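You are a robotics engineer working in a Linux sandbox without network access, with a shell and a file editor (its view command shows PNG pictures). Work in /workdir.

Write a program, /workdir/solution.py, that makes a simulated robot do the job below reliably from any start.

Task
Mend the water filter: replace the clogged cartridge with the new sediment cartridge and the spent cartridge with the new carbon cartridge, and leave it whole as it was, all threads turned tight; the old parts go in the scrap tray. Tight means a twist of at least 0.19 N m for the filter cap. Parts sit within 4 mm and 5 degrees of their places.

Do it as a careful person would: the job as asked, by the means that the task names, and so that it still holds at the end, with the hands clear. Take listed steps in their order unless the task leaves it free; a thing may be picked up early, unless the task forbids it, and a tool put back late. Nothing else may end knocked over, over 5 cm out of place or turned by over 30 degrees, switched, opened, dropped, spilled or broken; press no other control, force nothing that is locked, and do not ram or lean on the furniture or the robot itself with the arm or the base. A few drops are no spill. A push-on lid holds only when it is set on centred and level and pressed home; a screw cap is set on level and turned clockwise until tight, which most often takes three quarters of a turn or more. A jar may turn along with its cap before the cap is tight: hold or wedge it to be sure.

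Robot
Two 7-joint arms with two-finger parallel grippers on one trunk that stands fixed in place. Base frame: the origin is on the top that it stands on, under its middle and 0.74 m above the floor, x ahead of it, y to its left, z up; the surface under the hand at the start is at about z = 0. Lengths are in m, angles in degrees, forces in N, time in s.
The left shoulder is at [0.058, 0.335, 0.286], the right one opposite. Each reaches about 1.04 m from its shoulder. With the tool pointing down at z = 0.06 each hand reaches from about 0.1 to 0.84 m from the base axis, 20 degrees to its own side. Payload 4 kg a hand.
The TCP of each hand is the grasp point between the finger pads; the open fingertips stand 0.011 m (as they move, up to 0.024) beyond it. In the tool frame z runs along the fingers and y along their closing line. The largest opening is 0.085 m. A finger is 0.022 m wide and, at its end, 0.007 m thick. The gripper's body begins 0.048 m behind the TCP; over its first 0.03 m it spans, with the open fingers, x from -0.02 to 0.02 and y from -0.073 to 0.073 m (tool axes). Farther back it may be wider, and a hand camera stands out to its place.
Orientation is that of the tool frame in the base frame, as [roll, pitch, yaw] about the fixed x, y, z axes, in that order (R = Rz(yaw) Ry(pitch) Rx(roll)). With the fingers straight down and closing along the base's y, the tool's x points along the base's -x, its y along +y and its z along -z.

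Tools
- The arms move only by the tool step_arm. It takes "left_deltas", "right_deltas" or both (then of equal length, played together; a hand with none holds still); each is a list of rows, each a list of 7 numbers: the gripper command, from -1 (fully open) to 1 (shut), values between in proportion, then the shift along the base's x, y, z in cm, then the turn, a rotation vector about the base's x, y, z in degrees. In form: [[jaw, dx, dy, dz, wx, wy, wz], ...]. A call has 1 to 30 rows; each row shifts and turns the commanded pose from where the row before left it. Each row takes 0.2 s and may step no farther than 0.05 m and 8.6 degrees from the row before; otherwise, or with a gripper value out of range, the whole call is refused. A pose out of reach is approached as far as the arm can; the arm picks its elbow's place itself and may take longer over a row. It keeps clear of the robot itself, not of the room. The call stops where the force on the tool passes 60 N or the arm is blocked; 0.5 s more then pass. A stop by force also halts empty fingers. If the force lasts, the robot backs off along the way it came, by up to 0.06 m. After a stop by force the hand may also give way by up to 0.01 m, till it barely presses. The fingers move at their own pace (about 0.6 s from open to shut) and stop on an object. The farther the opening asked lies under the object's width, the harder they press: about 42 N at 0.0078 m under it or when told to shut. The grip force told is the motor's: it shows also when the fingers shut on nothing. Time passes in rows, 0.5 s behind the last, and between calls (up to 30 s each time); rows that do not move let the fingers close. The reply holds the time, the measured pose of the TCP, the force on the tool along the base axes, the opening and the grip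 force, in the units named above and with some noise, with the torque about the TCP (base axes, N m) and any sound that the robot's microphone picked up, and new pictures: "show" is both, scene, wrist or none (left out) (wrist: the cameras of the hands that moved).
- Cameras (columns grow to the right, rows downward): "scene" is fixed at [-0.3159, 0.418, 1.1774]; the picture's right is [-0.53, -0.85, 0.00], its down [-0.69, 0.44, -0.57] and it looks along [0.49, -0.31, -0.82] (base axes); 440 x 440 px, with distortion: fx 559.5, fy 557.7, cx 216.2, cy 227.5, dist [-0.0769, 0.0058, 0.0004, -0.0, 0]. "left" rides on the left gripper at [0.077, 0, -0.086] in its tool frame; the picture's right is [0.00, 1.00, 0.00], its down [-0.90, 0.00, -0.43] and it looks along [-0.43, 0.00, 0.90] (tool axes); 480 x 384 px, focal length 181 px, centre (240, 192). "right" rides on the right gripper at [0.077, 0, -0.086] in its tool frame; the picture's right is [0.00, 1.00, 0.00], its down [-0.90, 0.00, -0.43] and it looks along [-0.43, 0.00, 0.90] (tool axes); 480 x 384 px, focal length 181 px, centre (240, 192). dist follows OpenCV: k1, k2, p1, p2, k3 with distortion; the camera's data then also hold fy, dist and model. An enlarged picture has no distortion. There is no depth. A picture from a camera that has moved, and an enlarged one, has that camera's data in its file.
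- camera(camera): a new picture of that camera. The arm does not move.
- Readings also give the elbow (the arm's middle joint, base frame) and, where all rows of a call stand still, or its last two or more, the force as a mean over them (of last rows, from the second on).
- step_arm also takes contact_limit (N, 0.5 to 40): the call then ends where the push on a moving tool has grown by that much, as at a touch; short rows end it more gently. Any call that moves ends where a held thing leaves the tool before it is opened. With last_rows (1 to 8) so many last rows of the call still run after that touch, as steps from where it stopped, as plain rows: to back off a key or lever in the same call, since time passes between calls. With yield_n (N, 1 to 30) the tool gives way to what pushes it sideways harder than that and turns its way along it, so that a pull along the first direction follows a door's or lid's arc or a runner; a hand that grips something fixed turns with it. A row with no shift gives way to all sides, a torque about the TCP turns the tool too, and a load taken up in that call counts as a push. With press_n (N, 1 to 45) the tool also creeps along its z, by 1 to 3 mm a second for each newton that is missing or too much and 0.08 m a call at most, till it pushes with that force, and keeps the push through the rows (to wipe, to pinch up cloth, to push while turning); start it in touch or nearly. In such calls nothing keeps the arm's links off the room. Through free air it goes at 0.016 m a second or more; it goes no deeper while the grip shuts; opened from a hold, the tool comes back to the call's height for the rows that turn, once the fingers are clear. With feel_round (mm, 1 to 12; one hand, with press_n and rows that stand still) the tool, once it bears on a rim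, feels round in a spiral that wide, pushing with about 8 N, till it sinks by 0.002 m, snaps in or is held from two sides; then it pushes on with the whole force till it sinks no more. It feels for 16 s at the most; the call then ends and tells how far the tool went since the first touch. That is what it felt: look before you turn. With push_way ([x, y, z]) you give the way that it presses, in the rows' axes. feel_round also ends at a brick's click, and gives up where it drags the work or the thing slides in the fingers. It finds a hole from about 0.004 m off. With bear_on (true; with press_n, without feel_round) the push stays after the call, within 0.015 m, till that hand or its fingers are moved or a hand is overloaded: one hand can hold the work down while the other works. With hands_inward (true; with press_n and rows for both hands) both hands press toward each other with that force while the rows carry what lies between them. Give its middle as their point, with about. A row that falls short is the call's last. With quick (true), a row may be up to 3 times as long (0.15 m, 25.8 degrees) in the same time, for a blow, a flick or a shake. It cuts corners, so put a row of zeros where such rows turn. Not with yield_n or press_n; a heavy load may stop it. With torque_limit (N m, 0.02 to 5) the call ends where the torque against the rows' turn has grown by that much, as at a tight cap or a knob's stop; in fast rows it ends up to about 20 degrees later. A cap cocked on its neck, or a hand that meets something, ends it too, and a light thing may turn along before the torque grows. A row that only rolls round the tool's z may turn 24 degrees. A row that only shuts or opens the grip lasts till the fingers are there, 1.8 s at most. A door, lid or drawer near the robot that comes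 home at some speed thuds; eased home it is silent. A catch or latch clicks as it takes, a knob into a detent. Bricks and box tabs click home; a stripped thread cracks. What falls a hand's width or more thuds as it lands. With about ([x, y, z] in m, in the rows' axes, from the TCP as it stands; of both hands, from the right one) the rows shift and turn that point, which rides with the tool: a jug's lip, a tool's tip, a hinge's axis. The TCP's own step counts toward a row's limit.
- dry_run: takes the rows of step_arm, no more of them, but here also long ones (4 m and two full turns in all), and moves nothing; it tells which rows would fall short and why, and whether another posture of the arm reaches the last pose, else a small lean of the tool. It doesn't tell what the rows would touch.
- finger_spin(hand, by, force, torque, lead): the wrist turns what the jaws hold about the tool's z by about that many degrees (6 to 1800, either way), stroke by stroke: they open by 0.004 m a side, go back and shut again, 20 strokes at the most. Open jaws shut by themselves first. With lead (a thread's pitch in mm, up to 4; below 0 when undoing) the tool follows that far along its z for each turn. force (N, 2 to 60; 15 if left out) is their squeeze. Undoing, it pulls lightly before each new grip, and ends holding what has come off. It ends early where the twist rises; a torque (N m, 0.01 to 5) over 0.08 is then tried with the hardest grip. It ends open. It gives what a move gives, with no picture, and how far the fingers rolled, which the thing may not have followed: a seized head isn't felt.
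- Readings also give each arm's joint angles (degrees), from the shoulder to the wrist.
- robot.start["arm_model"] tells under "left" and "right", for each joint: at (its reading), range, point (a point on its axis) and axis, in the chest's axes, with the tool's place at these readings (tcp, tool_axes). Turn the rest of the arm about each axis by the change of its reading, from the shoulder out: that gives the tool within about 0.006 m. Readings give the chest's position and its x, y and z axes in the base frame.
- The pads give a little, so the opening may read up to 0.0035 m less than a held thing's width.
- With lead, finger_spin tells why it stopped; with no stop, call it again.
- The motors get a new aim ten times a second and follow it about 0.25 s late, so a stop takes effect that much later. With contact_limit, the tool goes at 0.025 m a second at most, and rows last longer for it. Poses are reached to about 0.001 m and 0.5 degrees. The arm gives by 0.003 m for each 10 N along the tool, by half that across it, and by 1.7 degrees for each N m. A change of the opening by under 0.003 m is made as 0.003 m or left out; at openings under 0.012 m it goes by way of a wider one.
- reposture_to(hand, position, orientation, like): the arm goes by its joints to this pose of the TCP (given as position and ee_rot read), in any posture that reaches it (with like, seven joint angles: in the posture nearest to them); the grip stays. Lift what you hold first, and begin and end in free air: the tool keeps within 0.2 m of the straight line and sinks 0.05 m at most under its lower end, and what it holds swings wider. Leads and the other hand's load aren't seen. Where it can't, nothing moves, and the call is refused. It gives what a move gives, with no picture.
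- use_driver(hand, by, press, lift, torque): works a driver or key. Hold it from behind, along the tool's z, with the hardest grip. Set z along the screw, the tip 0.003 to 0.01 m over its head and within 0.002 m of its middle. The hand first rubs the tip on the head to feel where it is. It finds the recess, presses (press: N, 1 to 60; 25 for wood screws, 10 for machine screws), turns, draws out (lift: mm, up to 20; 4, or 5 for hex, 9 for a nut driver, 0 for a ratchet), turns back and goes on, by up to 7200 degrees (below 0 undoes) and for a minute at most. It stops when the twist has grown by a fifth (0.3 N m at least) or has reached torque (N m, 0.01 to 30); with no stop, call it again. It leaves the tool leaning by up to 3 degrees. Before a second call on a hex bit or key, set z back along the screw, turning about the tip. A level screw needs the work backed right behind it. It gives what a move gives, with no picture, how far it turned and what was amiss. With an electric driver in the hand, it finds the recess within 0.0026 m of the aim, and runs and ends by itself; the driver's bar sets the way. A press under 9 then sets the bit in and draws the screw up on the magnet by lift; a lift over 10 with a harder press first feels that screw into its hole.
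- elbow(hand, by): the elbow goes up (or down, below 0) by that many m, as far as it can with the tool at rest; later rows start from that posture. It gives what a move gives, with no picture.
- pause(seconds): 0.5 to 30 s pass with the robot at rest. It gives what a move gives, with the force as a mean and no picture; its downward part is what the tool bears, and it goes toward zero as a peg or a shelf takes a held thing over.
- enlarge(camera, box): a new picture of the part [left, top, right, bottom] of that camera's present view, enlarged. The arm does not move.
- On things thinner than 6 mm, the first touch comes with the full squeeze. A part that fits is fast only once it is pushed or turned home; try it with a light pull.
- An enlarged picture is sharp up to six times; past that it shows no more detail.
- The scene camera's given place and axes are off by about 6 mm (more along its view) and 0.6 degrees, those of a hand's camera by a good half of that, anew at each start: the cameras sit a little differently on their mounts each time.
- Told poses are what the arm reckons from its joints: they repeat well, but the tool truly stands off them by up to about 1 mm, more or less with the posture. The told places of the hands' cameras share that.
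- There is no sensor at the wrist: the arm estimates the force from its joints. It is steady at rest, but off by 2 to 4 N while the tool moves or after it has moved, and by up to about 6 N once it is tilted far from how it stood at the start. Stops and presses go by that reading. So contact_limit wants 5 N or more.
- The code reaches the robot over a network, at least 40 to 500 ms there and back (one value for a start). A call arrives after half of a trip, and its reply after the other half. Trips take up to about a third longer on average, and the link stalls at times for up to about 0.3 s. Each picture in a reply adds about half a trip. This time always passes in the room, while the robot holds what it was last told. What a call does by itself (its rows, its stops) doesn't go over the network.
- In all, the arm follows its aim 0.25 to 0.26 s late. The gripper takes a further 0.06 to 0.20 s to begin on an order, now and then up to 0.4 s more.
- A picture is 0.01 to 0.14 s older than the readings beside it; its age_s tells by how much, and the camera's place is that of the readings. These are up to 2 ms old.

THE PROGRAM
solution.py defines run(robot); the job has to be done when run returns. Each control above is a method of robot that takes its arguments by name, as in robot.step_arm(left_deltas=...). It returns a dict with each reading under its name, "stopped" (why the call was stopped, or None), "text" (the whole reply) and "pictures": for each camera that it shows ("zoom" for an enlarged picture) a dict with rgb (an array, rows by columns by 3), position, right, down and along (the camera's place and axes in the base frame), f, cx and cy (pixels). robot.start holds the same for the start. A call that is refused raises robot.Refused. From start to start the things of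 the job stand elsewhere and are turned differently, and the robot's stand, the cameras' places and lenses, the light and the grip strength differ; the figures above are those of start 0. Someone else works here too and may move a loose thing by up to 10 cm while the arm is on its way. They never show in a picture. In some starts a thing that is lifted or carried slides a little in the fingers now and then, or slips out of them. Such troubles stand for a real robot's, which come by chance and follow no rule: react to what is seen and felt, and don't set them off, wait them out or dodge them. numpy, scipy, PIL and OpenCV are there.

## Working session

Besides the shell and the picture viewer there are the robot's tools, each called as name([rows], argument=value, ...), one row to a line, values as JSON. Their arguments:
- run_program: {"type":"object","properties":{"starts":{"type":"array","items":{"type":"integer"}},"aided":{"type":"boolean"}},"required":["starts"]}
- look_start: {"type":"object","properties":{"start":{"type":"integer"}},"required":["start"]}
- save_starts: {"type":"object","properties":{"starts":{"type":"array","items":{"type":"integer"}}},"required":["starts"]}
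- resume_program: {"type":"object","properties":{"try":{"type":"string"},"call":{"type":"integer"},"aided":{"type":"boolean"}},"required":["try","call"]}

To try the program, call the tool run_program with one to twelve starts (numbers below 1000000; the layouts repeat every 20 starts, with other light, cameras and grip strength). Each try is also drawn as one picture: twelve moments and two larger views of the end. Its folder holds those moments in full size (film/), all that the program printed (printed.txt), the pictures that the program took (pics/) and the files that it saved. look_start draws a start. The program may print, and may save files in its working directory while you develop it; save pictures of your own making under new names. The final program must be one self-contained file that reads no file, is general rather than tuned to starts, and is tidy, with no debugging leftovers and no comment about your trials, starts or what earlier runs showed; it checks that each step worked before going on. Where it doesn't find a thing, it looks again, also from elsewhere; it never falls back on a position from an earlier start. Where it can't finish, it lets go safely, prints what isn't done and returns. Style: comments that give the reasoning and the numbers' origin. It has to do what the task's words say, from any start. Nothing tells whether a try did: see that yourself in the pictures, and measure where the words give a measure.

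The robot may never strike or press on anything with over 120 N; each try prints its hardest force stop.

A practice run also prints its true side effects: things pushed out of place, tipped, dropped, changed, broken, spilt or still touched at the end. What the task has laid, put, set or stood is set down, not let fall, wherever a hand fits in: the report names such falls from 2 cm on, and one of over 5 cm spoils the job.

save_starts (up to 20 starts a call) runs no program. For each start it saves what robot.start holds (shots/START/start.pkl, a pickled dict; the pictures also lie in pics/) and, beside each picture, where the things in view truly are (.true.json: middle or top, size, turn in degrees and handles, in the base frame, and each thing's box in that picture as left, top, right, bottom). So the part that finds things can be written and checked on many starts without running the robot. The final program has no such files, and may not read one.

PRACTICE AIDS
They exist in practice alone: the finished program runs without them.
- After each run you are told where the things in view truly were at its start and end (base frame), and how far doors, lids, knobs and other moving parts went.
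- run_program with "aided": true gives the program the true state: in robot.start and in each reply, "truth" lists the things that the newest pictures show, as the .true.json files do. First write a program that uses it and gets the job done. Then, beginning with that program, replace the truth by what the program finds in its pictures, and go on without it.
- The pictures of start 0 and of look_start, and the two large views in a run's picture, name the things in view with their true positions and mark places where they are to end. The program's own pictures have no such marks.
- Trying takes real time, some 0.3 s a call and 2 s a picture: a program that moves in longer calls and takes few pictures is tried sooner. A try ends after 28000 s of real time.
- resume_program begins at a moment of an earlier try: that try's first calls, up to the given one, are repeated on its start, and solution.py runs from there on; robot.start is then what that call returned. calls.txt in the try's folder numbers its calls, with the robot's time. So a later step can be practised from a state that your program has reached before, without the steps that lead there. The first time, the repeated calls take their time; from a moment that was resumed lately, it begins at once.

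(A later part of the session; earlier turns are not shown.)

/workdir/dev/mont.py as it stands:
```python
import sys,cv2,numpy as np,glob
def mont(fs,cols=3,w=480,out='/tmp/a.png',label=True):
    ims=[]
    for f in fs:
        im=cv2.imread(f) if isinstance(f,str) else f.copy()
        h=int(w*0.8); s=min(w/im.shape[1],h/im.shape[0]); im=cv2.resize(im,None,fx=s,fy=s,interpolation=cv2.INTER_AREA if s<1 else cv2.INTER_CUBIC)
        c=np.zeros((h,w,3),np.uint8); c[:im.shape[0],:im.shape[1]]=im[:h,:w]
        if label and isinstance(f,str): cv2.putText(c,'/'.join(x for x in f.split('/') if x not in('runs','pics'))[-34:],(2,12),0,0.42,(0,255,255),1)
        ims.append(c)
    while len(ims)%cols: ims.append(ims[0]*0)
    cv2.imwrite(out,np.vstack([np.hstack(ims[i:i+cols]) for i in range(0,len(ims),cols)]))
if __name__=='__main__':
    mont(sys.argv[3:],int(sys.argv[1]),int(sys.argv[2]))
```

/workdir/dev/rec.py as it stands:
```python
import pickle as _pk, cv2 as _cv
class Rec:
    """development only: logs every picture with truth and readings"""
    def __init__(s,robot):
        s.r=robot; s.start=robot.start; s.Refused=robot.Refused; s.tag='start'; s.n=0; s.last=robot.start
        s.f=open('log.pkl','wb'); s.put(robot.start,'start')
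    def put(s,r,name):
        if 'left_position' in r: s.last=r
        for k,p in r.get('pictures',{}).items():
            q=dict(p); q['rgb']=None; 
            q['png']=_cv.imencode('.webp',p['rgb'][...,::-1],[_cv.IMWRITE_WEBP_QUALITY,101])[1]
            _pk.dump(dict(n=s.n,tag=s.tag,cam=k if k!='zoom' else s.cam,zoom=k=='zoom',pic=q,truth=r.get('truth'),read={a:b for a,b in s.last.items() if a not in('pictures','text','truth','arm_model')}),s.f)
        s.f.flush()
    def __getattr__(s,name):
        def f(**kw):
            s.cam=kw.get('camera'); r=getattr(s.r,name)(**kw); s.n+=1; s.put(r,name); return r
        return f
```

```bash
cd /workdir; ls runs; grep -E "LOST|MOVED|STOP|EXTRA|SHORT|not seen" runs/01[0-5]*/printed.txt | cut -c1-260
```

```text
002_start16
003_start16
004_start16
005_start16
006_start16
007_start16
008_start0
009_start0
010_start1
010_start2
010_start3
010_start4
010_start5
010_start6
runs/010_start2/printed.txt:r SHORT [0.2   0.28  0.045] t 157.1 [0.1993, 0.2792, 0.2069] [-179.7, -0.2, 76.8] F [1.1, -2.2, -0.2] Tz 0.09 op 0.0568 41.9 j [60, 56, -50, 50, 39, 87, -19]  
runs/010_start2/printed.txt:r SHORT [0.2  0.28 0.02] t 158.2 [0.1993, 0.2794, 0.207] [-179.6, -0.2, 76.8] F [1.0, -2.1, -0.2] Tz 0.08 op 0.0568 41.6 j [60, 56, -50, 50, 39, 87, -19]  
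runs/010_start2/printed.txt:r EXTRA t 159.8 [0.1993, 0.2794, 0.207] [-179.6, -0.2, 76.8] F [1.1, -2.0, 0.1] Tz 0.08 op 0.0848 0.1 j [60, 56, -50, 50, 39, 87, -19]  {'heard': 'thud'}
runs/010_start2/printed.txt:r STOP t 160.7 [0.1993, 0.2793, 0.207] [-179.6, -0.2, 76.8] F [0.9, -2.2, 0.1] Tz 0.07 op 0.0848 0.0 j [60, 56, -50, 50, 39, 87, -19] stopped in row 1 (left hand): the arm was blocked (arm near the other arm); the commanded  {'stops
runs/010_start2/printed.txt:r STOP t 162.2 [0.1993, 0.2794, 0.207] [-179.6, -0.2, 76.8] F [0.9, -2.1, 0.1] Tz 0.08 op 0.0848 0.1 j [60, 56, -50, 50, 39, 87, -19] stopped in row 1 (left hand): the arm was blocked (arm near the other arm); the commanded  {'heard
runs/010_start2/printed.txt:r EXTRA t 165.2 [0.3059, 0.108, 0.2196] [-179.7, 0.0, 0.0] F [0.2, -1.5, 1.7] Tz 0.01 op 0.0848 0.1 j [38, 35, -38, 82, 22, 70, -78]  {'stops so far': 2}
runs/010_start2/printed.txt:r EXTRA t 167.7 [0.3041, 0.1086, 0.161] [-179.8, 0.1, 0.2] F [0.2, -1.6, 1.6] Tz 0.03 op 0.064 0.1 j [39, 39, -37, 87, 25, 62, -81]  {'stops so far': 2}
runs/010_start2/printed.txt:r EXTRA t 169.4 [0.3041, 0.1087, 0.1614] [-179.7, 0.1, 0.2] F [0.2, -1.7, 1.7] Tz 0.02 op 0.0392 42.5 j [39, 39, -37, 87, 25, 62, -81]  {'stops so far': 2}
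runs/010_start2/printed.txt:r EXTRA t 171.0 [0.3042, 0.1087, 0.1672] [-179.7, 0.0, 0.2] F [0.7, -1.5, -0.3] Tz -0.04 op 0.0392 42.5 j [39, 39, -37, 87, 25, 63, -81]  {'stops so far': 2}
runs/010_start2/printed.txt:r EXTRA t 173.4 [0.3043, 0.1087, 0.3207] [-179.7, 0.1, 0.2] F [-1.6, -0.5, -0.5] Tz 0.13 op 0.0392 43.0 j [39, 32, -40, 68, 20, 86, -76]  {'stops so far': 2}
runs/010_start2/printed.txt:r EXTRA t 178.2 [0.3447, -0.2848, 0.32] [179.7, -0.1, 0.2] F [0.0, -0.9, 0.7] Tz 0.02 op 0.0392 42.7 j [-14, -2, -22, 106, 0, 76, -8]  {'stops so far': 2}
runs/010_start2/printed.txt:r EXTRA t 181.5 [0.3443, -0.2849, 0.1446] [179.8, -0.1, 0.3] F [-0.7, -0.6, 0.1] Tz 0.07 op 0.0392 42.6 j [-13, 14, -26, 128, 10, 40, -20]  {'stops so far': 2}
runs/010_start2/printed.txt:r EXTRA t 183.8 [0.3447, -0.285, 0.1271] [179.8, 0.0, 0.3] F [-0.5, -1.1, 0.9] Tz 0.06 op 0.0392 43.0 j [-11, 16, -24, 129, 12, 36, -22] stopped in row 7 (right hand): the force on the tool changed by as much as was asked; the  {'st
runs/010_start2/printed.txt:r EXTRA t 185.2 [0.3447, -0.285, 0.1271] [179.8, 0.0, 0.2] F [-0.2, -1.0, 0.5] Tz 0.05 op 0.068 0.1 j [-11, 16, -24, 129, 12, 36, -22]  {'stops so far': 2}
runs/010_start2/printed.txt:r EXTRA t 187.2 [0.3445, -0.2849, 0.2601] [179.8, -0.1, 0.2] F [-0.4, -1.6, -0.2] Tz 0.05 op 0.068 0.1 j [-16, 2, -26, 114, 1, 64, -10]  {'stops so far': 2}
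runs/010_start2/printed.txt:r EXTRA t 188.7 [0.3445, -0.2849, 0.26] [179.8, 0.0, 0.2] F [-0.5, -1.7, -0.2] Tz 0.06 op 0.068 0.0 j [-16, 2, -26, 114, 1, 64, -10]  {'stops so far': 2}
runs/010_start2/printed.txt:r EXTRA t 191.3 [0.3047, -0.0075, 0.2201] [179.7, 0.0, 0.3] F [-1.6, -0.9, -0.6] Tz 0.14 op 0.068 0.1 j [25, 23, -39, 100, 16, 62, -69]  {'stops so far': 2}
runs/010_start2/printed.txt:r EXTRA t 193.7 [0.3044, -0.0077, 0.1611] [179.7, 0.0, 0.3] F [0.3, -1.1, 1.5] Tz 0.09 op 0.064 0.0 j [27, 28, -36, 106, 20, 53, -72]  {'stops so far': 2}
runs/010_start2/printed.txt:r EXTRA t 195.6 [0.3045, -0.0076, 0.1613] [179.8, 0.0, 0.2] F [0.4, -0.8, 1.6] Tz 0.1 op 0.0392 42.8 j [27, 28, -36, 106, 20, 53, -72]  {'stops so far': 2}
runs/010_start2/printed.txt:r EXTRA t 197.2 [0.3047, -0.0081, 0.167] [179.8, 0.0, 0.2] F [0.4, -1.4, -0.4] Tz -0.01 op 0.0392 43.2 j [27, 27, -36, 106, 20, 54, -72]  {'stops so far': 2}
runs/010_start2/printed.txt:r EXTRA t 199.6 [0.3046, -0.0083, 0.3208] [179.7, -0.1, 0.3] F [0.2, -1.0, -0.7] Tz 0.07 op 0.0392 43.0 j [23, 18, -41, 88, 12, 79, -64]  {'stops so far': 2}
runs/010_start2/printed.txt:r EXTRA t 203.1 [0.3444, -0.195, 0.3204] [179.7, 0.0, 0.2] F [0.2, -1.4, 1.5] Tz 0.16 op 0.0392 43.5 j [-4, 3, -30, 102, 2, 76, -27]  {'stops so far': 2}
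runs/010_start2/printed.txt:r EXTRA t 206.4 [0.3439, -0.1948, 0.1454] [-179.9, 0.0, 0.2] F [0.4, -2.4, 0.6] Tz 0.03 op 0.0392 42.6 j [1, 18, -30, 123, 13, 42, -39]  {'stops so far': 2}
runs/010_start2/printed.txt:r EXTRA t 208.6 [0.3444, -0.1955, 0.1272] [180.0, 0.0, 0.2] F [-0.6, -1.5, 2.1] Tz 0.06 op 0.0392 42.8 j [2, 20, -28, 125, 15, 38, -41] stopped in row 7 (right hand): the force on the tool changed by as much as was asked; the  {'sto
runs/010_start2/printed.txt:r EXTRA t 210.0 [0.3445, -0.1954, 0.1272] [180.0, 0.0, 0.2] F [-0.1, -1.4, 1.6] Tz 0.06 op 0.068 0.1 j [2, 20, -28, 125, 15, 38, -41]  {'stops so far': 2}
runs/010_start2/printed.txt:r EXTRA t 212.0 [0.3451, -0.1948, 0.2605] [180.0, -0.1, 0.2] F [-0.7, -1.8, 1.1] Tz 0.11 op 0.068 0.0 j [-4, 6, -31, 110, 3, 64, -29]  {'stops so far': 2}
runs/010_start2/printed.txt:r EXTRA t 214.0 [0.3444, -0.195, 0.3] [180.0, 0.0, 0.2] F [0.3, -0.9, 2.0] Tz 0.02 op 0.0848 0.1 j [-4, 4, -31, 105, 2, 72, -27]  {'stops so far': 2}
runs/010_start2/printed.txt:r EXTRA t 216.6 [0.3601, -0.5005, 0.3803] [-179.9, 0.1, -28.7] F [-1.4, -1.7, 0.9] Tz 0.15 op 0.0848 0.1 j [-31, 4, -1, 88, 0, 87, 1]  {'stops so far': 2}
runs/010_start2/printed.txt:l EXTRA t 218.9 [0.3597, 0.4985, 0.3803] [-179.7, -0.1, 28.7] F [-0.4, -1.6, -0.5] Tz 0.09 op 0.0853 0.1 j [89, -38, 70, 90, 36, 102, -44]  {'stops so far': 2}
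runs/010_start2/printed.txt:l EXTRA t 222.3 [0.1716, 0.1338, 0.2994] [-179.6, -0.1, -60.3] F [0.0, 0.2, -0.1] Tz -0.03 op 0.0853 0.1 j [123, -19, 45, 118, 14, 76, -22]  {'stops so far': 2}
runs/010_start2/printed.txt:l EXTRA t 224.7 [0.1715, 0.1345, 0.19] [-179.5, -0.1, -60.3] F [2.0, -0.1, 0.3] Tz -0.01 op 0.0853 0.1 j [126, -7, 62, 134, 8, 49, -10]  {'stops so far': 2}
runs/010_start2/printed.txt:l EXTRA t 227.5 [0.1717, 0.1349, 0.1217] [-179.6, -0.1, -60.3] F [1.2, -0.9, -0.2] Tz 0.1 op 0.0853 0.0 j [110, 12, 58, 142, -18, 33, 24]  {'stops so far': 2}
runs/010_start2/printed.txt:l EXTRA t 230.2 [0.1715, 0.1348, 0.1219] [-179.6, -0.2, -60.3] F [1.1, -0.7, 0.0] Tz 0.11 op 0.0384 42.8 j [110, 12, 58, 142, -18, 33, 24]  {'stops so far': 2}
runs/010_start2/printed.txt:l EXTRA t 232.9 [0.1715, 0.1351, 0.3198] [-179.6, -0.2, -60.2] F [0.6, -0.6, -0.6] Tz -0.02 op 0.0384 42.7 j [120, -19, 42, 115, 13, 80, -22]  {'stops so far': 2}
runs/010_start2/printed.txt:l EXTRA t 235.4 [0.3045, 0.1075, 0.3196] [-179.7, -0.3, -42.8] F [0.0, -0.8, -1.6] Tz -0.11 op 0.0384 42.6 j [113, 6, 78, 102, -6, 76, 9]  {'stops so far': 2}
runs/010_start2/printed.txt:l EXTRA t 238.0 [0.3028, 0.1084, 0.2697] [-179.8, -0.3, -42.8] F [1.1, -1.0, 0.0] Tz 0.0 op 0.0384 42.7 j [106, 10, 75, 110, -10, 68, 15]  {'stops so far': 2}
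runs/010_start2/printed.txt:l EXTRA t 244.4 [0.3036, 0.108, 0.1597] [-179.7, -0.2, -42.8] F [-0.3, -1.1, -0.1] Tz 0.0 op 0.0384 42.8 j [91, 23, 63, 122, -26, 50, 31] stopped in row 25 (left hand): the force on the tool changed by as much as was asked; the  {'s
runs/010_start2/printed.txt:l EXTRA t 245.8 [0.3036, 0.108, 0.1597] [-179.7, -0.2, -42.8] F [-0.1, -1.1, -0.7] Tz 0.01 op 0.064 0.2 j [91, 23, 63, 122, -26, 50, 31]  {'stops so far': 2}
runs/010_start2/printed.txt:l EXTRA t 247.2 [0.3032, 0.1082, 0.2197] [-179.7, -0.2, -42.8] F [1.7, 0.1, -1.2] Tz 0.01 op 0.064 0.0 j [99, 16, 71, 116, -17, 60, 22]  {'stops so far': 2}
runs/010_start2/printed.txt:l EXTRA t 250.1 [0.3033, 0.1082, 0.3004] [-179.8, -0.4, -42.8] F [0.7, -1.3, -0.7] Tz -0.01 op 0.064 0.0 j [109, 6, 74, 106, -6, 72, 10]  {'stops so far': 2}
runs/010_start2/printed.txt:l EXTRA t 252.0 [0.3396, 0.2756, 0.3001] [-179.6, 0.0, -11.6] F [1.0, -1.3, 0.1] Tz -0.04 op 0.0853 0.1 j [95, -14, 70, 111, 14, 74, -18]  {'stops so far': 2}
runs/010_start2/printed.txt:l EXTRA t 254.3 [0.3392, 0.2749, 0.19] [-179.6, 0.0, -11.7] F [0.5, 0.4, 0.3] Tz 0.07 op 0.0853 0.1 j [125, -15, 105, 126, 19, 52, -20]  {'stops so far': 2}
runs/010_start2/printed.txt:l EXTRA t 257.0 [0.3395, 0.2754, 0.1215] [-179.6, 0.0, -11.7] F [0.4, -0.3, 0.1] Tz 0.02 op 0.0853 0.1 j [142, -24, 121, 132, 35, 40, -35]  {'stops so far': 2}
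runs/010_start2/printed.txt:l EXTRA t 259.4 [0.3396, 0.2756, 0.1218] [-179.6, -0.1, -11.7] F [0.6, 0.1, 0.0] Tz 0.04 op 0.0384 42.6 j [142, -24, 121, 132, 35, 40, -35]  {'stops so far': 2}
runs/010_start2/printed.txt:l EXTRA t 262.1 [0.3398, 0.2758, 0.3206] [-179.6, 0.0, -11.7] F [1.1, -0.5, -1.6] Tz -0.06 op 0.0384 42.9 j [91, -14, 66, 108, 13, 78, -16]  {'stops so far': 2}
runs/010_start2/printed.txt:l EXTRA t 265.6 [0.3047, -0.0086, 0.3203] [-179.9, -0.1, -53.9] F [1.4, -0.9, -1.3] Tz -0.09 op 0.0384 42.2 j [96, 21, 60, 88, -18, 82, 19]  {'stops so far': 2}
runs/010_start2/printed.txt:l EXTRA t 268.1 [0.3049, -0.0084, 0.2699] [-179.9, -0.1, -53.9] F [1.7, -1.3, 0.3] Tz 0.05 op 0.0384 42.7 j [95, 24, 59, 95, -21, 74, 22]  {'stops so far': 2}
runs/010_start2/printed.txt:l EXTRA t 274.5 [0.3047, -0.0084, 0.1596] [-179.8, -0.1, -53.8] F [1.3, -1.5, 0.9] Tz 0.05 op 0.0384 42.2 j [90, 31, 52, 106, -29, 57, 29] stopped in row 25 (left hand): the force on the tool changed by as much as was asked; the  {'
runs/010_start2/printed.txt:l EXTRA t 275.9 [0.3046, -0.0086, 0.1596] [-179.8, 0.0, -54.2] F [1.2, -1.7, 0.5] Tz -0.01 op 0.0644 0.0 j [90, 31, 52, 106, -29, 57, 29]  {'stops so far': 2}
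runs/010_start2/printed.txt:l EXTRA t 277.3 [0.3046, -0.009, 0.2201] [-179.8, -0.1, -54.2] F [1.5, -1.0, -0.4] Tz 0.01 op 0.0644 0.1 j [93, 26, 56, 101, -24, 66, 24]  {'stops so far': 2}
runs/010_start2/printed.txt:l EXTRA t 279.7 [0.3046, -0.009, 0.2702] [-179.8, -0.1, -54.2] F [0.6, -0.2, -0.5] Tz -0.06 op 0.0644 0.1 j [94, 23, 57, 95, -20, 73, 21]  {'stops so far': 2}
runs/010_start2/printed.txt:l EXTRA t 281.5 [0.1593, -0.0603, 0.2702] [-179.6, -0.1, -75.3] F [1.7, 0.6, -1.4] Tz -0.08 op 0.0853 0.0 j [114, 19, 52, 97, -15, 71, 16]  {'stops so far': 2}
runs/010_start2/printed.txt:l EXTRA t 283.3 [0.1599, -0.0601, 0.0999] [-179.6, -0.1, -75.2] F [1.3, -1.1, 0.3] Tz 0.11 op 0.0853 0.0 j [105, 34, 42, 113, -31, 45, 30]  {'stops so far': 2}
runs/010_start2/printed.txt:l EXTRA t 286.0 [0.1606, -0.0623, 0.0289] [-179.6, -0.1, -75.2] F [1.4, -1.3, 0.2] Tz -0.06 op 0.0853 0.2 j [100, 42, 34, 115, -40, 35, 38]  {'stops so far': 2}
runs/010_start2/printed.txt:l EXTRA t 287.9 [0.1605, -0.0623, 0.0293] [-179.6, -0.1, -75.2] F [1.4, -1.3, 0.2] Tz -0.05 op 0.0575 42.3 j [100, 42, 34, 115, -40, 35, 38]  {'stops so far': 2}
runs/010_start2/printed.txt:l EXTRA t 290.7 [0.1606, -0.0626, 0.24] [-179.6, -0.1, -75.2] F [0.4, -1.3, -1.3] Tz -0.01 op 0.0575 42.9 j [113, 21, 51, 101, -18, 66, 18]  {'stops so far': 2}
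runs/010_start2/printed.txt:l EXTRA t 296.2 [0.3034, 0.1088, 0.2395] [-179.6, -0.1, 97.3] F [-0.3, -1.2, 0.2] Tz 0.07 op 0.0573 41.6 j [106, 36, 101, 113, -37, 78, -91]  {'stops so far': 2}
runs/010_start2/printed.txt:l EXTRA t 299.6 [0.303, 0.1086, 0.1744] [-179.6, -0.1, 97.3] F [1.3, -1.3, -0.3] Tz -0.02 op 0.0573 40.3 j [101, 41, 93, 120, -44, 70, -85]  {'stops so far': 2}
runs/010_start2/printed.txt:l EXTRA t 301.5 [0.3041, 0.1077, 0.1616] [-179.9, 0.1, 97.2] F [3.7, -3.3, -0.4] Tz 0.01 op 0.0573 41.0 j [100, 42, 91, 122, -46, 68, -84] stopped in row 6 (left hand): the force on the tool changed by as much as was asked; the c {'
runs/010_start2/printed.txt:l EXTRA t 309.8 [0.306, 0.1087, 0.1582] [-179.8, 0.2, 177.5] F [4.8, 2.3, 4.2] Tz 0.08 op 0.0573 40.7 j [50, 15, 10, 121, -4, 44, 145]  {'stops so far': 2}
runs/010_start2/printed.txt:l EXTRA t 314.8 [0.3031, 0.1088, 0.1573] [-179.9, 0.1, 97.6] F [1.3, -1.0, -0.5] Tz 0.1 op 0.072 0.1 j [98, 58, 105, 122, -56, 85, -70]  {'stops so far': 2}
runs/010_start2/printed.txt:l EXTRA t 323.9 [0.3045, 0.1089, 0.1556] [-179.9, 0.0, 177.4] F [3.5, -0.2, 4.5] Tz 0.06 op 0.058 41.9 j [63, 16, 26, 122, -10, 44, 152]  {'stops so far': 2}
runs/010_start2/printed.txt:l EXTRA t 328.9 [0.3028, 0.1084, 0.1556] [-179.8, 0.1, 97.6] F [0.2, -0.9, -0.3] Tz 0.0 op 0.0728 0.2 j [97, 60, 106, 122, -57, 87, -69]  {'stops so far': 2}
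runs/010_start2/printed.txt:l EXTRA t 337.8 [0.3048, 0.1089, 0.1538] [-179.9, 0.1, 177.8] F [3.6, 0.7, 4.7] Tz 0.13 op 0.0573 42.5 j [64, 16, 28, 122, -11, 44, 152]  {'stops so far': 2}
runs/010_start2/printed.txt:l EXTRA t 342.8 [0.3031, 0.1085, 0.1539] [180.0, -0.1, 97.6] F [0.8, -1.4, -0.4] Tz 0.04 op 0.0724 0.2 j [96, 64, 109, 123, -58, 90, -67]  {'stops so far': 2}
runs/010_start2/printed.txt:l EXTRA t 349.1 [0.3046, 0.1091, 0.1527] [-179.5, -0.2, -82.6] F [4.4, 2.1, 4.5] Tz 0.12 op 0.0575 42.6 j [90, 24, 64, 123, -29, 49, 74]  {'stops so far': 2}
runs/010_start2/printed.txt:l EXTRA t 350.2 [0.3046, 0.1091, 0.1527] [-179.5, -0.2, -87.5] F [4.7, 0.3, 2.5] Tz 0.11 op 0.0575 42.6 j [90, 23, 62, 123, -28, 49, 77]  {'stops so far': 2}
runs/010_start2/printed.txt:l EXTRA t 351.1 [0.3047, 0.1091, 0.1526] [-179.5, -0.2, -92.3] F [3.9, 0.6, 2.4] Tz 0.05 op 0.0575 42.7 j [89, 23, 62, 123, -28, 49, 82]  {'stops so far': 2}
runs/010_start2/printed.txt:l EXTRA t 352.1 [0.3047, 0.1091, 0.1526] [-179.5, -0.1, -97.5] F [4.0, 0.6, 1.6] Tz 0.14 op 0.0575 42.6 j [88, 23, 60, 123, -27, 48, 86]  {'stops so far': 2}
runs/010_start2/printed.txt:l EXTRA t 353.3 [0.3047, 0.1091, 0.1525] [-179.5, -0.1, -102.2] F [4.7, 1.2, 2.7] Tz 0.11 op 0.0575 43.3 j [87, 22, 59, 123, -26, 48, 90]  {'stops so far': 2}
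runs/010_start2/printed.txt:l EXTRA t 354.4 [0.3047, 0.1091, 0.1525] [-179.5, -0.1, -107.6] F [3.9, 0.7, 1.7] Tz 0.11 op 0.0575 42.5 j [86, 21, 57, 123, -25, 47, 94]  {'stops so far': 2}
runs/010_start2/printed.txt:l EXTRA t 355.4 [0.3048, 0.1091, 0.1525] [-179.5, -0.1, -112.5] F [4.1, 0.7, 1.9] Tz 0.13 op 0.0575 43.2 j [84, 21, 55, 123, -24, 47, 98]  {'stops so far': 2}
runs/010_start2/printed.txt:l EXTRA t 356.4 [0.3048, 0.1091, 0.1524] [-179.5, -0.1, -117.4] F [4.7, 0.7, 2.3] Tz 0.12 op 0.0575 43.0 j [83, 20, 53, 123, -23, 46, 102]  {'stops so far': 2}
runs/010_start2/printed.txt:l EXTRA t 357.4 [0.3048, 0.1091, 0.1524] [-179.5, -0.1, -122.6] F [4.5, 1.5, 2.8] Tz 0.15 op 0.0575 42.9 j [83, 20, 53, 123, -23, 46, 107]  {'stops so far': 2}
runs/010_start2/printed.txt:l EXTRA t 358.3 [0.3049, 0.1091, 0.1523] [-179.6, -0.1, -127.5] F [5.4, 1.6, 2.4] Tz 0.14 op 0.0575 42.8 j [82, 20, 51, 123, -22, 46, 111]  {'stops so far': 2}
runs/010_start2/printed.txt:l EXTRA t 359.4 [0.3049, 0.1091, 0.1523] [-179.6, -0.1, -132.3] F [5.1, 0.8, 2.1] Tz 0.16 op 0.0575 42.2 j [81, 20, 50, 123, -21, 46, 114]  {'stops so far': 2}
runs/010_start2/printed.txt:l EXTRA t 360.3 [0.3049, 0.1091, 0.1523] [-179.6, -0.1, -137.3] F [4.0, 1.6, 1.5] Tz 0.12 op 0.0575 42.5 j [80, 19, 48, 122, -20, 46, 118]  {'stops so far': 2}
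runs/010_start2/printed.txt:l EXTRA t 361.3 [0.3049, 0.109, 0.1523] [-179.7, -0.1, -142.3] F [3.6, 0.9, 1.5] Tz 0.23 op 0.0575 42.6 j [78, 19, 46, 122, -20, 46, 123]  {'stops so far': 2}
runs/010_start2/printed.txt:l EXTRA t 363.1 [0.305, 0.109, 0.1522] [-179.7, -0.1, -146.9] F [3.5, -0.4, 0.8] Tz 0.29 op 0.0575 42.4 j [77, 19, 45, 122, -19, 46, 126]  {'stops so far': 2}
runs/010_start2/printed.txt:l EXTRA t 364.7 [0.305, 0.109, 0.1522] [-179.7, -0.2, -151.9] F [3.8, -1.0, 1.8] Tz 0.32 op 0.0575 42.6 j [77, 19, 45, 122, -19, 46, 132]  {'stops so far': 2}
runs/010_start2/printed.txt:l EXTRA t 366.2 [0.305, 0.109, 0.1522] [-179.7, -0.2, -157.0] F [3.3, 0.6, 2.7] Tz 0.29 op 0.0575 41.9 j [76, 18, 43, 122, -18, 45, 136]  {'stops so far': 2}
runs/010_start2/printed.txt:l EXTRA t 368.3 [0.3052, 0.109, 0.1522] [-179.7, -0.2, -157.0] F [0.2, -0.5, -0.6] Tz -0.04 op 0.0853 0.0 j [76, 18, 43, 122, -18, 45, 136]  {'stops so far': 2}
runs/010_start2/printed.txt:l EXTRA t 369.7 [0.3035, 0.1088, 0.2113] [-179.6, -0.2, -157.5] F [1.7, -0.6, -0.7] Tz 0.05 op 0.0853 0.1 j [80, 11, 45, 117, -10, 56, 128]  {'stops so far': 2}
runs/010_start2/printed.txt:l EXTRA t 372.0 [0.3035, 0.1088, 0.301] [-179.4, -0.1, -157.5] F [1.6, -0.6, -0.9] Tz 0.07 op 0.0853 0.1 j [82, 3, 43, 105, -3, 72, 120]  {'stops so far': 2}
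runs/010_start2/printed.txt:l EXTRA t 377.6 [0.3605, 0.5004, 0.3794] [-179.8, 0.1, 28.7] F [1.1, -1.1, -0.1] Tz 0.03 op 0.0853 0.1 j [36, 8, 76, 90, -7, 88, 12]  {'stops so far': 2}
runs/010_start2/printed.txt:r EXTRA t 378.6 [0.3602, -0.4997, 0.3801] [-180.0, 0.1, -28.6] F [-1.9, -2.1, 1.4] Tz 0.14 op 0.0848 0.0 j [-31, 4, -1, 89, 0, 87, 1]  {'stops so far': 2}
runs/010_start2/printed.txt:r EXTRA t 383.4 [0.1994, 0.2794, 0.27] [179.9, 0.1, 76.9] F [0.2, -3.6, 0.6] Tz 0.1 op 0.0848 0.1 j [65, 53, -44, 39, 34, 96, -14]  {'stops so far': 2}
runs/010_start2/printed.txt:r EXTRA t 385.2 [0.1997, 0.2797, 0.1004] [179.9, 0.1, 76.9] F [0.5, -1.3, 1.5] Tz 0.04 op 0.0848 0.0 j [60, 60, -43, 59, 38, 73, -21]  {'stops so far': 2}
runs/010_start2/printed.txt:r EXTRA t 388.9 [0.2979, 0.1217, 0.042] [177.0, 2.0, 77.7] F [-11.8, 19.4, 15.7] Tz 0.21 op 0.0855 1.7 j [41, 54, -41, 90, 45, 56, -21]  {'stops so far': 2}
runs/010_start2/printed.txt:r SHORT [0.305 0.109 0.029] t 388.9 [0.2979, 0.1217, 0.042] [177.0, 2.0, 77.7] F [-11.8, 19.4, 15.7] Tz 0.21 op 0.0855 1.7 j [41, 54, -41, 90, 45, 56, -21]  {'stops so far': 2}
runs/010_start2/printed.txt:r EXTRA t 391.2 [0.2988, 0.1218, 0.053] [176.0, -0.2, 77.6] F [-12.6, 8.3, 37.4] Tz 0.57 op 0.0489 39.1 j [40, 52, -41, 92, 46, 54, -22]  {'stops so far': 2}
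runs/010_start2/printed.txt:r STOP t 393.0 [0.3047, 0.1089, 0.0773] [179.9, 0.2, 77.4] F [-0.2, -0.5, -0.1] Tz 0.06 op 0.0 34.4 j [35, 50, -45, 92, 41, 56, -16] stopped in row 3 (right hand): the held thing left the tool; the commanded pose is now the {'stops 
runs/010_start2/printed.txt:LOST filter cap
runs/010_start2/printed.txt:r EXTRA t 398.8 [0.3046, 0.1089, 0.3601] [180.0, -0.2, 77.5] F [-1.3, -2.3, 1.6] Tz 0.17 op 0.0853 0.1 j [35, 35, -54, 61, 28, 96, -3]  {'stops so far': 2}
runs/010_start3/printed.txt:r SHORT [0.18 0.28 0.24] t 142.3 [0.1836, 0.2693, 0.2405] [179.8, 0.0, 83.2] F [0.9, -1.5, 0.0] Tz -0.07 op 0.0573 22.6 j [61, 53, -51, 49, 38, 91, -14]  
runs/010_start3/printed.txt:r SHORT [0.18  0.28  0.045] t 143.3 [0.1845, 0.2694, 0.2335] [179.8, 0.0, 83.2] F [-0.4, -0.5, 1.2] Tz 0.02 op 0.0573 21.8 j [61, 53, -50, 50, 38, 90, -14]  
runs/010_start3/printed.txt:r SHORT [0.18 0.28 0.02] t 144.1 [0.1843, 0.2694, 0.2334] [179.8, 0.0, 83.3] F [-0.4, -0.5, 1.2] Tz 0.03 op 0.0573 21.7 j [61, 53, -50, 50, 38, 90, -14]  
runs/010_start3/printed.txt:r EXTRA t 145.2 [0.1876, 0.2681, 0.2303] [179.7, 0.1, 83.2] F [1.3, -2.4, -1.2] Tz 0.09 op 0.0839 0.0 j [61, 53, -50, 51, 38, 89, -14]  {'the left upper arm leant on something, up to 5 N': '', 'heard': 'thud'}
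runs/010_start3/printed.txt:r EXTRA t 146.8 [0.1839, 0.2696, 0.3329] [179.8, 0.0, 83.3] F [-0.5, 0.7, -0.2] Tz -0.02 op 0.0851 0.0 j [68, 51, -48, 30, 38, 106, -7]  {'the left upper arm leant on something, up to 5 N': ''}
runs/010_start3/printed.txt:r SHORT [0.18 0.28 0.12] t 146.8 [0.1839, 0.2696, 0.3329] [179.8, 0.0, 83.3] F [-0.5, 0.7, -0.2] Tz -0.02 op 0.0851 0.0 j [68, 51, -48, 30, 38, 106, -7]  {'the left upper arm leant on something, up to 5 N': ''}
runs/010_start3/printed.txt:r SHORT [0.1812 0.2769 0.26  ] t 148.8 [0.1842, 0.2693, 0.3783] [-180.0, -0.1, 83.3] F [0.1, 1.1, -1.4] Tz 0.1 op 0.0851 0.0 j [75, 54, -35, 11, 32, 118, 1]  
runs/010_start3/printed.txt:r SHORT [0.305 0.108 0.22 ] t 151.6 [0.3082, 0.0994, 0.3381] [-179.7, -0.2, 4.2] F [-1.3, 1.2, 1.2] Tz 0.08 op 0.0851 0.2 j [45, 28, -26, 67, 12, 87, -65]  
runs/010_start3/printed.txt:r SHORT [0.305 0.108 0.161] t 153.6 [0.3077, 0.1021, 0.2434] [-179.8, -0.2, 4.3] F [1.0, 0.7, 1.5] Tz 0.16 op 0.0644 0.0 j [44, 31, -27, 80, 14, 72, -68]  
runs/010_start3/printed.txt:r SHORT [0.3058 0.1062 0.1917] t 156.4 [0.307, 0.1025, 0.2497] [-179.8, -0.2, 4.3] F [0.8, 0.4, -0.1] Tz 0.08 op 0.0 17.8 j [44, 31, -27, 79, 14, 73, -67]  
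runs/010_start3/printed.txt:r SHORT [0.3058 0.1062 0.32  ] t 158.4 [0.307, 0.1027, 0.378] [-179.8, -0.2, 4.3] F [-0.8, 0.4, -0.1] Tz 0.15 op 0.0 17.6 j [46, 28, -27, 59, 12, 95, -65]  
runs/010_start3/printed.txt:LOST clogged cartridge
runs/010_start3/printed.txt:r SHORT [0.3058 0.1062 0.36  ] t 162.1 [0.3071, 0.1023, 0.4183] [-179.8, -0.1, 4.3] F [-0.4, 0.5, 0.7] Tz 0.04 op 0.0851 0.1 j [48, 29, -26, 50, 13, 103, -64]  
runs/010_start4/printed.txt:l STOP t 269.6 [0.1384, 0.0065, 0.2266] [180.0, 0.2, -76.2] F [-1.2, -0.6, -0.2] Tz -0.33 op 0.0 23.1 j [125, 13, 58, 114, -12, 60, 16] stopped in row 5 (left hand): the held thing left the tool; the commanded pose is now the  
runs/010_start4/printed.txt:LOST carbon cartridge
```

```bash
cd /workdir; cat > dev/data.py <<'E'
import pickle,cv2,numpy as np,glob
def load(run):
    out=[]
    with open(f'/workdir/runs/{run}/log.pkl','rb') as f:
        while True:
            try: e=pickle.load(f)
            except EOFError: break
            e['run']=run; out.append(e)
    return out
def pic(e):
    p=dict(e['pic']); p['rgb']=cv2.imdecode(p.pop('png'),1)[...,::-1].copy(); return p
def bgr(e): return cv2.imdecode(e['pic']['png'],1)
def things(e,name): return [t for t in e['truth'] or [] if t['name']==name and 'centre' in t]
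E
python3 - <<'E'
import sys; sys.path.insert(0,'dev')
from data import *; from mont import mont
D=load('010_start1'); print(len(D), [ (e['tag'],e['zoom'] and e['pic']['f']) for e in D if e['zoom']][:12])
def f(tag,i=0): return bgr([e for e in D if e['tag']==tag][i])
mont([f('survey',0),f('calibzoom',1),f('heldcap'),f('old',0),f('housing',0),f('new',0),f('heldnew',0),f('mouth',0),f('heldnew',1),f('inserted',1),f('capontable'),f('capover')],4,440)
E
```

```text
83 [('calibzoom', 870.1), ('calibzoom', 621.5), ('calibzoom', 621.5), ('heldcap', 435.1), ('calibzoom', 870.1), ('calibzoom', 621.5), ('calibzoom', 621.5), ('heldcap', 435.1), ('old', 791.0), ('housing', 1087.7), ('old', 791.0), ('housing', 1087.7)]
```

View /tmp/a.png

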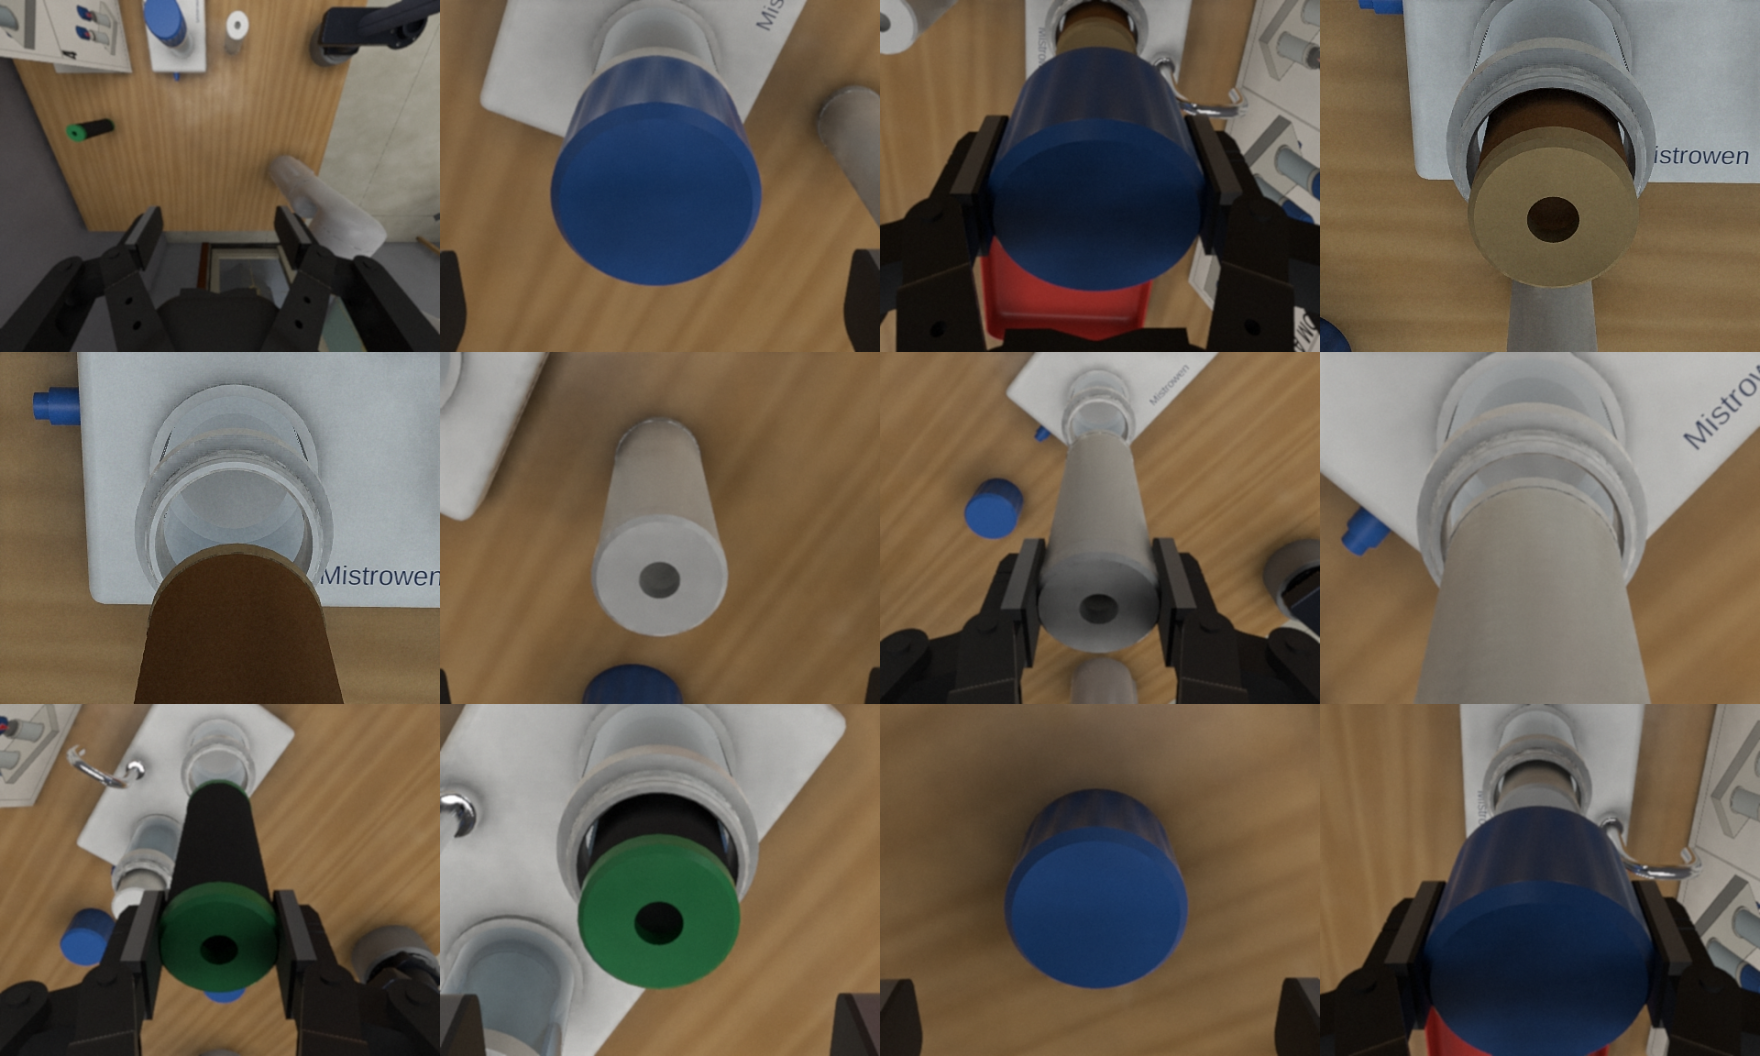

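```bash
cd /workdir
cat > dev/v0.py <<'E'
import numpy as np, cv2
from scipy.spatial.transform import Rotation
UP=np.array([0,0,1.])
def turn(v): return Rotation.from_rotvec(v).as_matrix()
def unit(v): return v/np.maximum(np.linalg.norm(v,axis=-1,keepdims=True),1e-9)
class View:
    def __init__(s,pic,mount=np.zeros(6)):
        s.pic=pic; s.rgb=cv2.GaussianBlur(pic['rgb'].astype(np.float32),(0,0),1.0); s.set(mount)
    def set(s,m):
        A=np.array([s.pic[k] for k in('right','down','along')]).T
        s.eye=s.pic['position']+A@m[:3]; s.A=A@turn(m[3:])
    def project(s,P):
        q=(P-s.eye)@s.A; return q[...,:2]/q[...,2:]*s.pic['f']+[s.pic['cx']-.5,s.pic['cy']-.5]
    def at(s,uv,z):
        d=s.A@[(uv[0]+.5-s.pic['cx'])/s.pic['f'],(uv[1]+.5-s.pic['cy'])/s.pic['f'],1]; return s.eye+d*(z-s.eye[2])/d[2]
def ring(eye,c,a,r,h,arc,n=40):
    w=eye-c; w=w-a*(w@a); rho=np.linalg.norm(w); nn=w/rho; sd=np.cross(a,nn); t=np.arccos(min(1,r/rho))
    th={'near':np.linspace(-t,t,n)*.95,'far':np.linspace(t+.05,2*np.pi-t-.05,n),'all':np.linspace(0,2*np.pi,n,endpoint=False)}[arc][:,None]
    e=np.cos(th)*nn+np.sin(th)*sd
    return c+h*a+r*e,np.cross(a,e)
def sides(eye,c,a,r,h0,h1,n=12):
    w=eye-c; w=w-a*(w@a); rho=np.linalg.norm(w); nn=w/rho; sd=np.cross(a,nn); t=np.arccos(min(1,r/rho))
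    hs=np.linspace(h0,h1,n)[:,None]
    return np.vstack([c+hs*a+r*(np.cos(t)*nn+g*np.sin(t)*sd) for g in(1,-1)]),np.vstack([np.tile(-g*a,(n,1)) for g in(1,-1)])
def edges(v,P,T,reach,blue):
    uv=v.project(P); t=unit(v.project(P+1e-4*T)-uv); n=np.stack([t[:,1],-t[:,0]],1)
    k=np.arange(-reach-1,reach+1.5,.5); q=(uv[:,None]+k[:,None]*n[:,None]).astype(np.float32)
    pr=cv2.remap(v.rgb,q[...,0],q[...,1],cv2.INTER_LINEAR,borderMode=cv2.BORDER_REPLICATE)
    if blue: pr=(pr[...,2:]-pr[...,:1])
    g=np.linalg.norm(pr[:,4:]-pr[:,:-4],axis=2); k=k[2:-2]
    i=np.clip(g.argmax(1),1,len(k)-2); j=np.arange(len(i)); a,b,c=g[j,i-1],g[j,i],g[j,i+1]
    d=k[i]+.5*np.clip(.5*(a-c)/np.minimum(a-2*b+c,-1e-6),-1,1)
    H,W=v.rgb.shape[:2]; ok=(uv>4).all(1)&(uv[:,0]<W-5)&(uv[:,1]<H-5)
    return uv+d[:,None]*n,n,b*ok
E
cat > dev/t1.py <<'E'
import sys; sys.path.insert(0,'dev')
from data import *; from v0 import *; from mont import mont
from scipy.optimize import least_squares
np.set_printoptions(precision=2,suppress=True,linewidth=150)
M={}
for run in ['010_start%d'%i for i in range(1,7)]:
  D=load(run)
  for cam in('left','right'):
    E=[e for e in D if e['tag']=='calibzoom' and e['cam']==cam]
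    i=D.index(E[0]); tr=min(things(D[i-1],'filter cap'),key=lambda t:abs(t['centre'][1]-E[0]['read'][cam+'_position'][1]))
    V=[View(pic(e)) for e in E]; c0=np.array(tr['centre'])
    x=np.zeros(12); sig=np.array([4,4,4,8,8,8,20,20,.05,1,2,2])*1e-3
    def model(v,x):
        c=c0+x[6:9]; r=.029+x[9]
        L=[ring(v.eye,c,UP,r,.02+x[10],'far'),ring(v.eye,c,UP,r,-.023+x[11],'near',20),sides(v.eye,c,UP,r,-.02,.018,6)]
        return np.vstack([l[0] for l in L]),np.vstack([l[1] for l in L])
    for reach in(30,20,8,4,3):
        obs=[]
        for v in V: v.set(x[:6]); obs.append(edges(v,*model(v,x),reach,True))
        def res(x):
            o=[]
            for v,(q,n,w) in zip(V,obs): v.set(x[:6]); o.append(((v.project(model(v,x)[0])-q)*n).sum(1)*np.minimum(w/15,1))
            return np.concatenate(o+[x/sig*1.])
        r=least_squares(res,x,x_scale=1e-3,loss='soft_l1'); x=r.x
    print(run,cam,x*1000,'rms',np.median(abs(r.fun)).round(2)); M[run,cam]=x[:6]
pickle.dump(M,open('dev/mounts.pkl','wb'))
E
python3 dev/t1.py
```

```text
010_start1 left [ 0.78 -2.26 -4.93  1.97  4.31  1.56 -0.16 -0.08 -0.   -0.24 -0.94  0.47] rms 0.25
010_start1 right [-1.54 -1.61 -3.1   3.86 -6.04 -1.83  0.31 -0.24 -0.    0.01 -0.32 -0.07] rms 0.23
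010_start2 left [-0.86  2.03  3.56  9.21  7.56  4.14  0.76 -0.18  0.   -0.12 -0.09  0.39] rms 0.23
010_start2 right [ 0.67  1.18 -1.44  2.11 -3.89 -2.39 -0.4  -0.08 -0.    0.07 -0.61 -0.04] rms 0.26
010_start3 left [-0.53  2.2  -7.   -1.93 -0.17 -0.08  0.29  0.26 -0.   -0.22 -1.42  0.1 ] rms 0.2
010_start3 right [-0.19  0.59  5.7   0.63 -6.85 -2.53 -0.98 -0.34  0.   -0.09  0.34  0.4 ] rms 0.34
010_start4 left [ -0.84   0.96  -1.42 -10.65   7.96   2.01   0.28   0.11  -0.    -0.36  -0.74   0.71] rms 0.3
010_start4 right [ 2.25  3.08 -3.18 -1.99  4.74  1.06 -0.44  0.41 -0.    0.18 -0.78 -0.16] rms 0.26
010_start5 left [ 3.27  0.41  1.41 -0.71 -0.95 -1.54 -0.15 -0.48  0.   -0.13 -0.01  0.44] rms 0.19
010_start5 right [ 0.66  2.74 -1.41  7.59 -0.68 -0.53  0.66  0.37 -0.    0.04 -0.13 -0.39] rms 0.25
010_start6 left [ 2.29  1.96  2.27  0.68  2.96  0.29  0.25 -0.04  0.   -0.1   0.07  0.59] rms 0.23
010_start6 right [-4.09  4.63  1.22  7.61 -3.69 -0.76 -0.26 -0.34 -0.    0.11 -0.14 -0.07] rms 0.17
```

```bash
cd /workdir; cat > dev/t2.py <<'E'
import sys; sys.path.insert(0,'dev')
from data import *; from v0 import *; from mont import mont
M=pickle.load(open('dev/mounts.pkl','rb'))
def rect(e,c,z,half,grid):
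    v=View(pic(e),M[e['run'],e['cam']]); n=560
    k=(np.arange(n)-n/2+.5)/n*2*half
    P=np.stack(np.broadcast_arrays(c[0]-k[:,None],c[1]-k[None],z+0*k[None]),-1)
    uv=v.project(P).astype(np.float32); im=cv2.remap(bgr(e),uv[...,0],uv[...,1],cv2.INTER_CUBIC)
    im=cv2.convertScaleAbs(im,alpha=1.3)
    for g in np.arange(-20,21)*grid:
        i=int(round(n/2+g/half*n/2-.5))
        for j in np.arange(-20,21)*grid:
            cv2.circle(im,(i,int(round(n/2+j/half*n/2-.5))),1,(0,0,255) if g and j else (0,255,0),-1)
    return im
D=load('010_start1')
def f(tag,i=0): return [e for e in D if e['tag']==tag][i]
h=[0.355,0.008]
print([ (e['tag'],e['cam']) for e in D if not e['zoom']][:22])
mont([rect(f('housing'),h,0.135,0.035,0.005),rect(f('housing'),h,0.123,0.035,0.005),rect(f('old'),h,0.163,0.035,0.005),
 rect(f('calib:filter cap',0),[0.375,-0.05],0.03,0.16,0.02),rect(f('calib:filter cap',3),[0.375,-0.05],0.03,0.16,0.02),rect(f('calib:filter cap',4),[0.375,-0.05],0.03,0.16,0.02)],3,620)
E
python3 dev/t2.py
```

```text
[('start', 'scene'), ('start', 'right'), ('start', 'left'), ('survey', 'left'), ('survey', 'right'), ('survey', 'scene'), ('survey', 'left'), ('calib:filter cap', 'left'), ('calib:filter cap', 'left'), ('calib:filter cap', 'left'), ('held:filter cap', 'left'), ('carried:filter cap', 'left'), ('parked:filter cap', 'left'), ('calib:filter cap', 'right'), ('calib:filter cap', 'right'), ('calib:filter cap', 'right'), ('held:filter cap', 'right'), ('carried:filter cap', 'right'), ('parked:filter cap', 'right'), ('over:clogged cartridge', 'right'), ('held:clogged cartridge', 'right'), ('carried:clogged cartridge', 'right')]
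```

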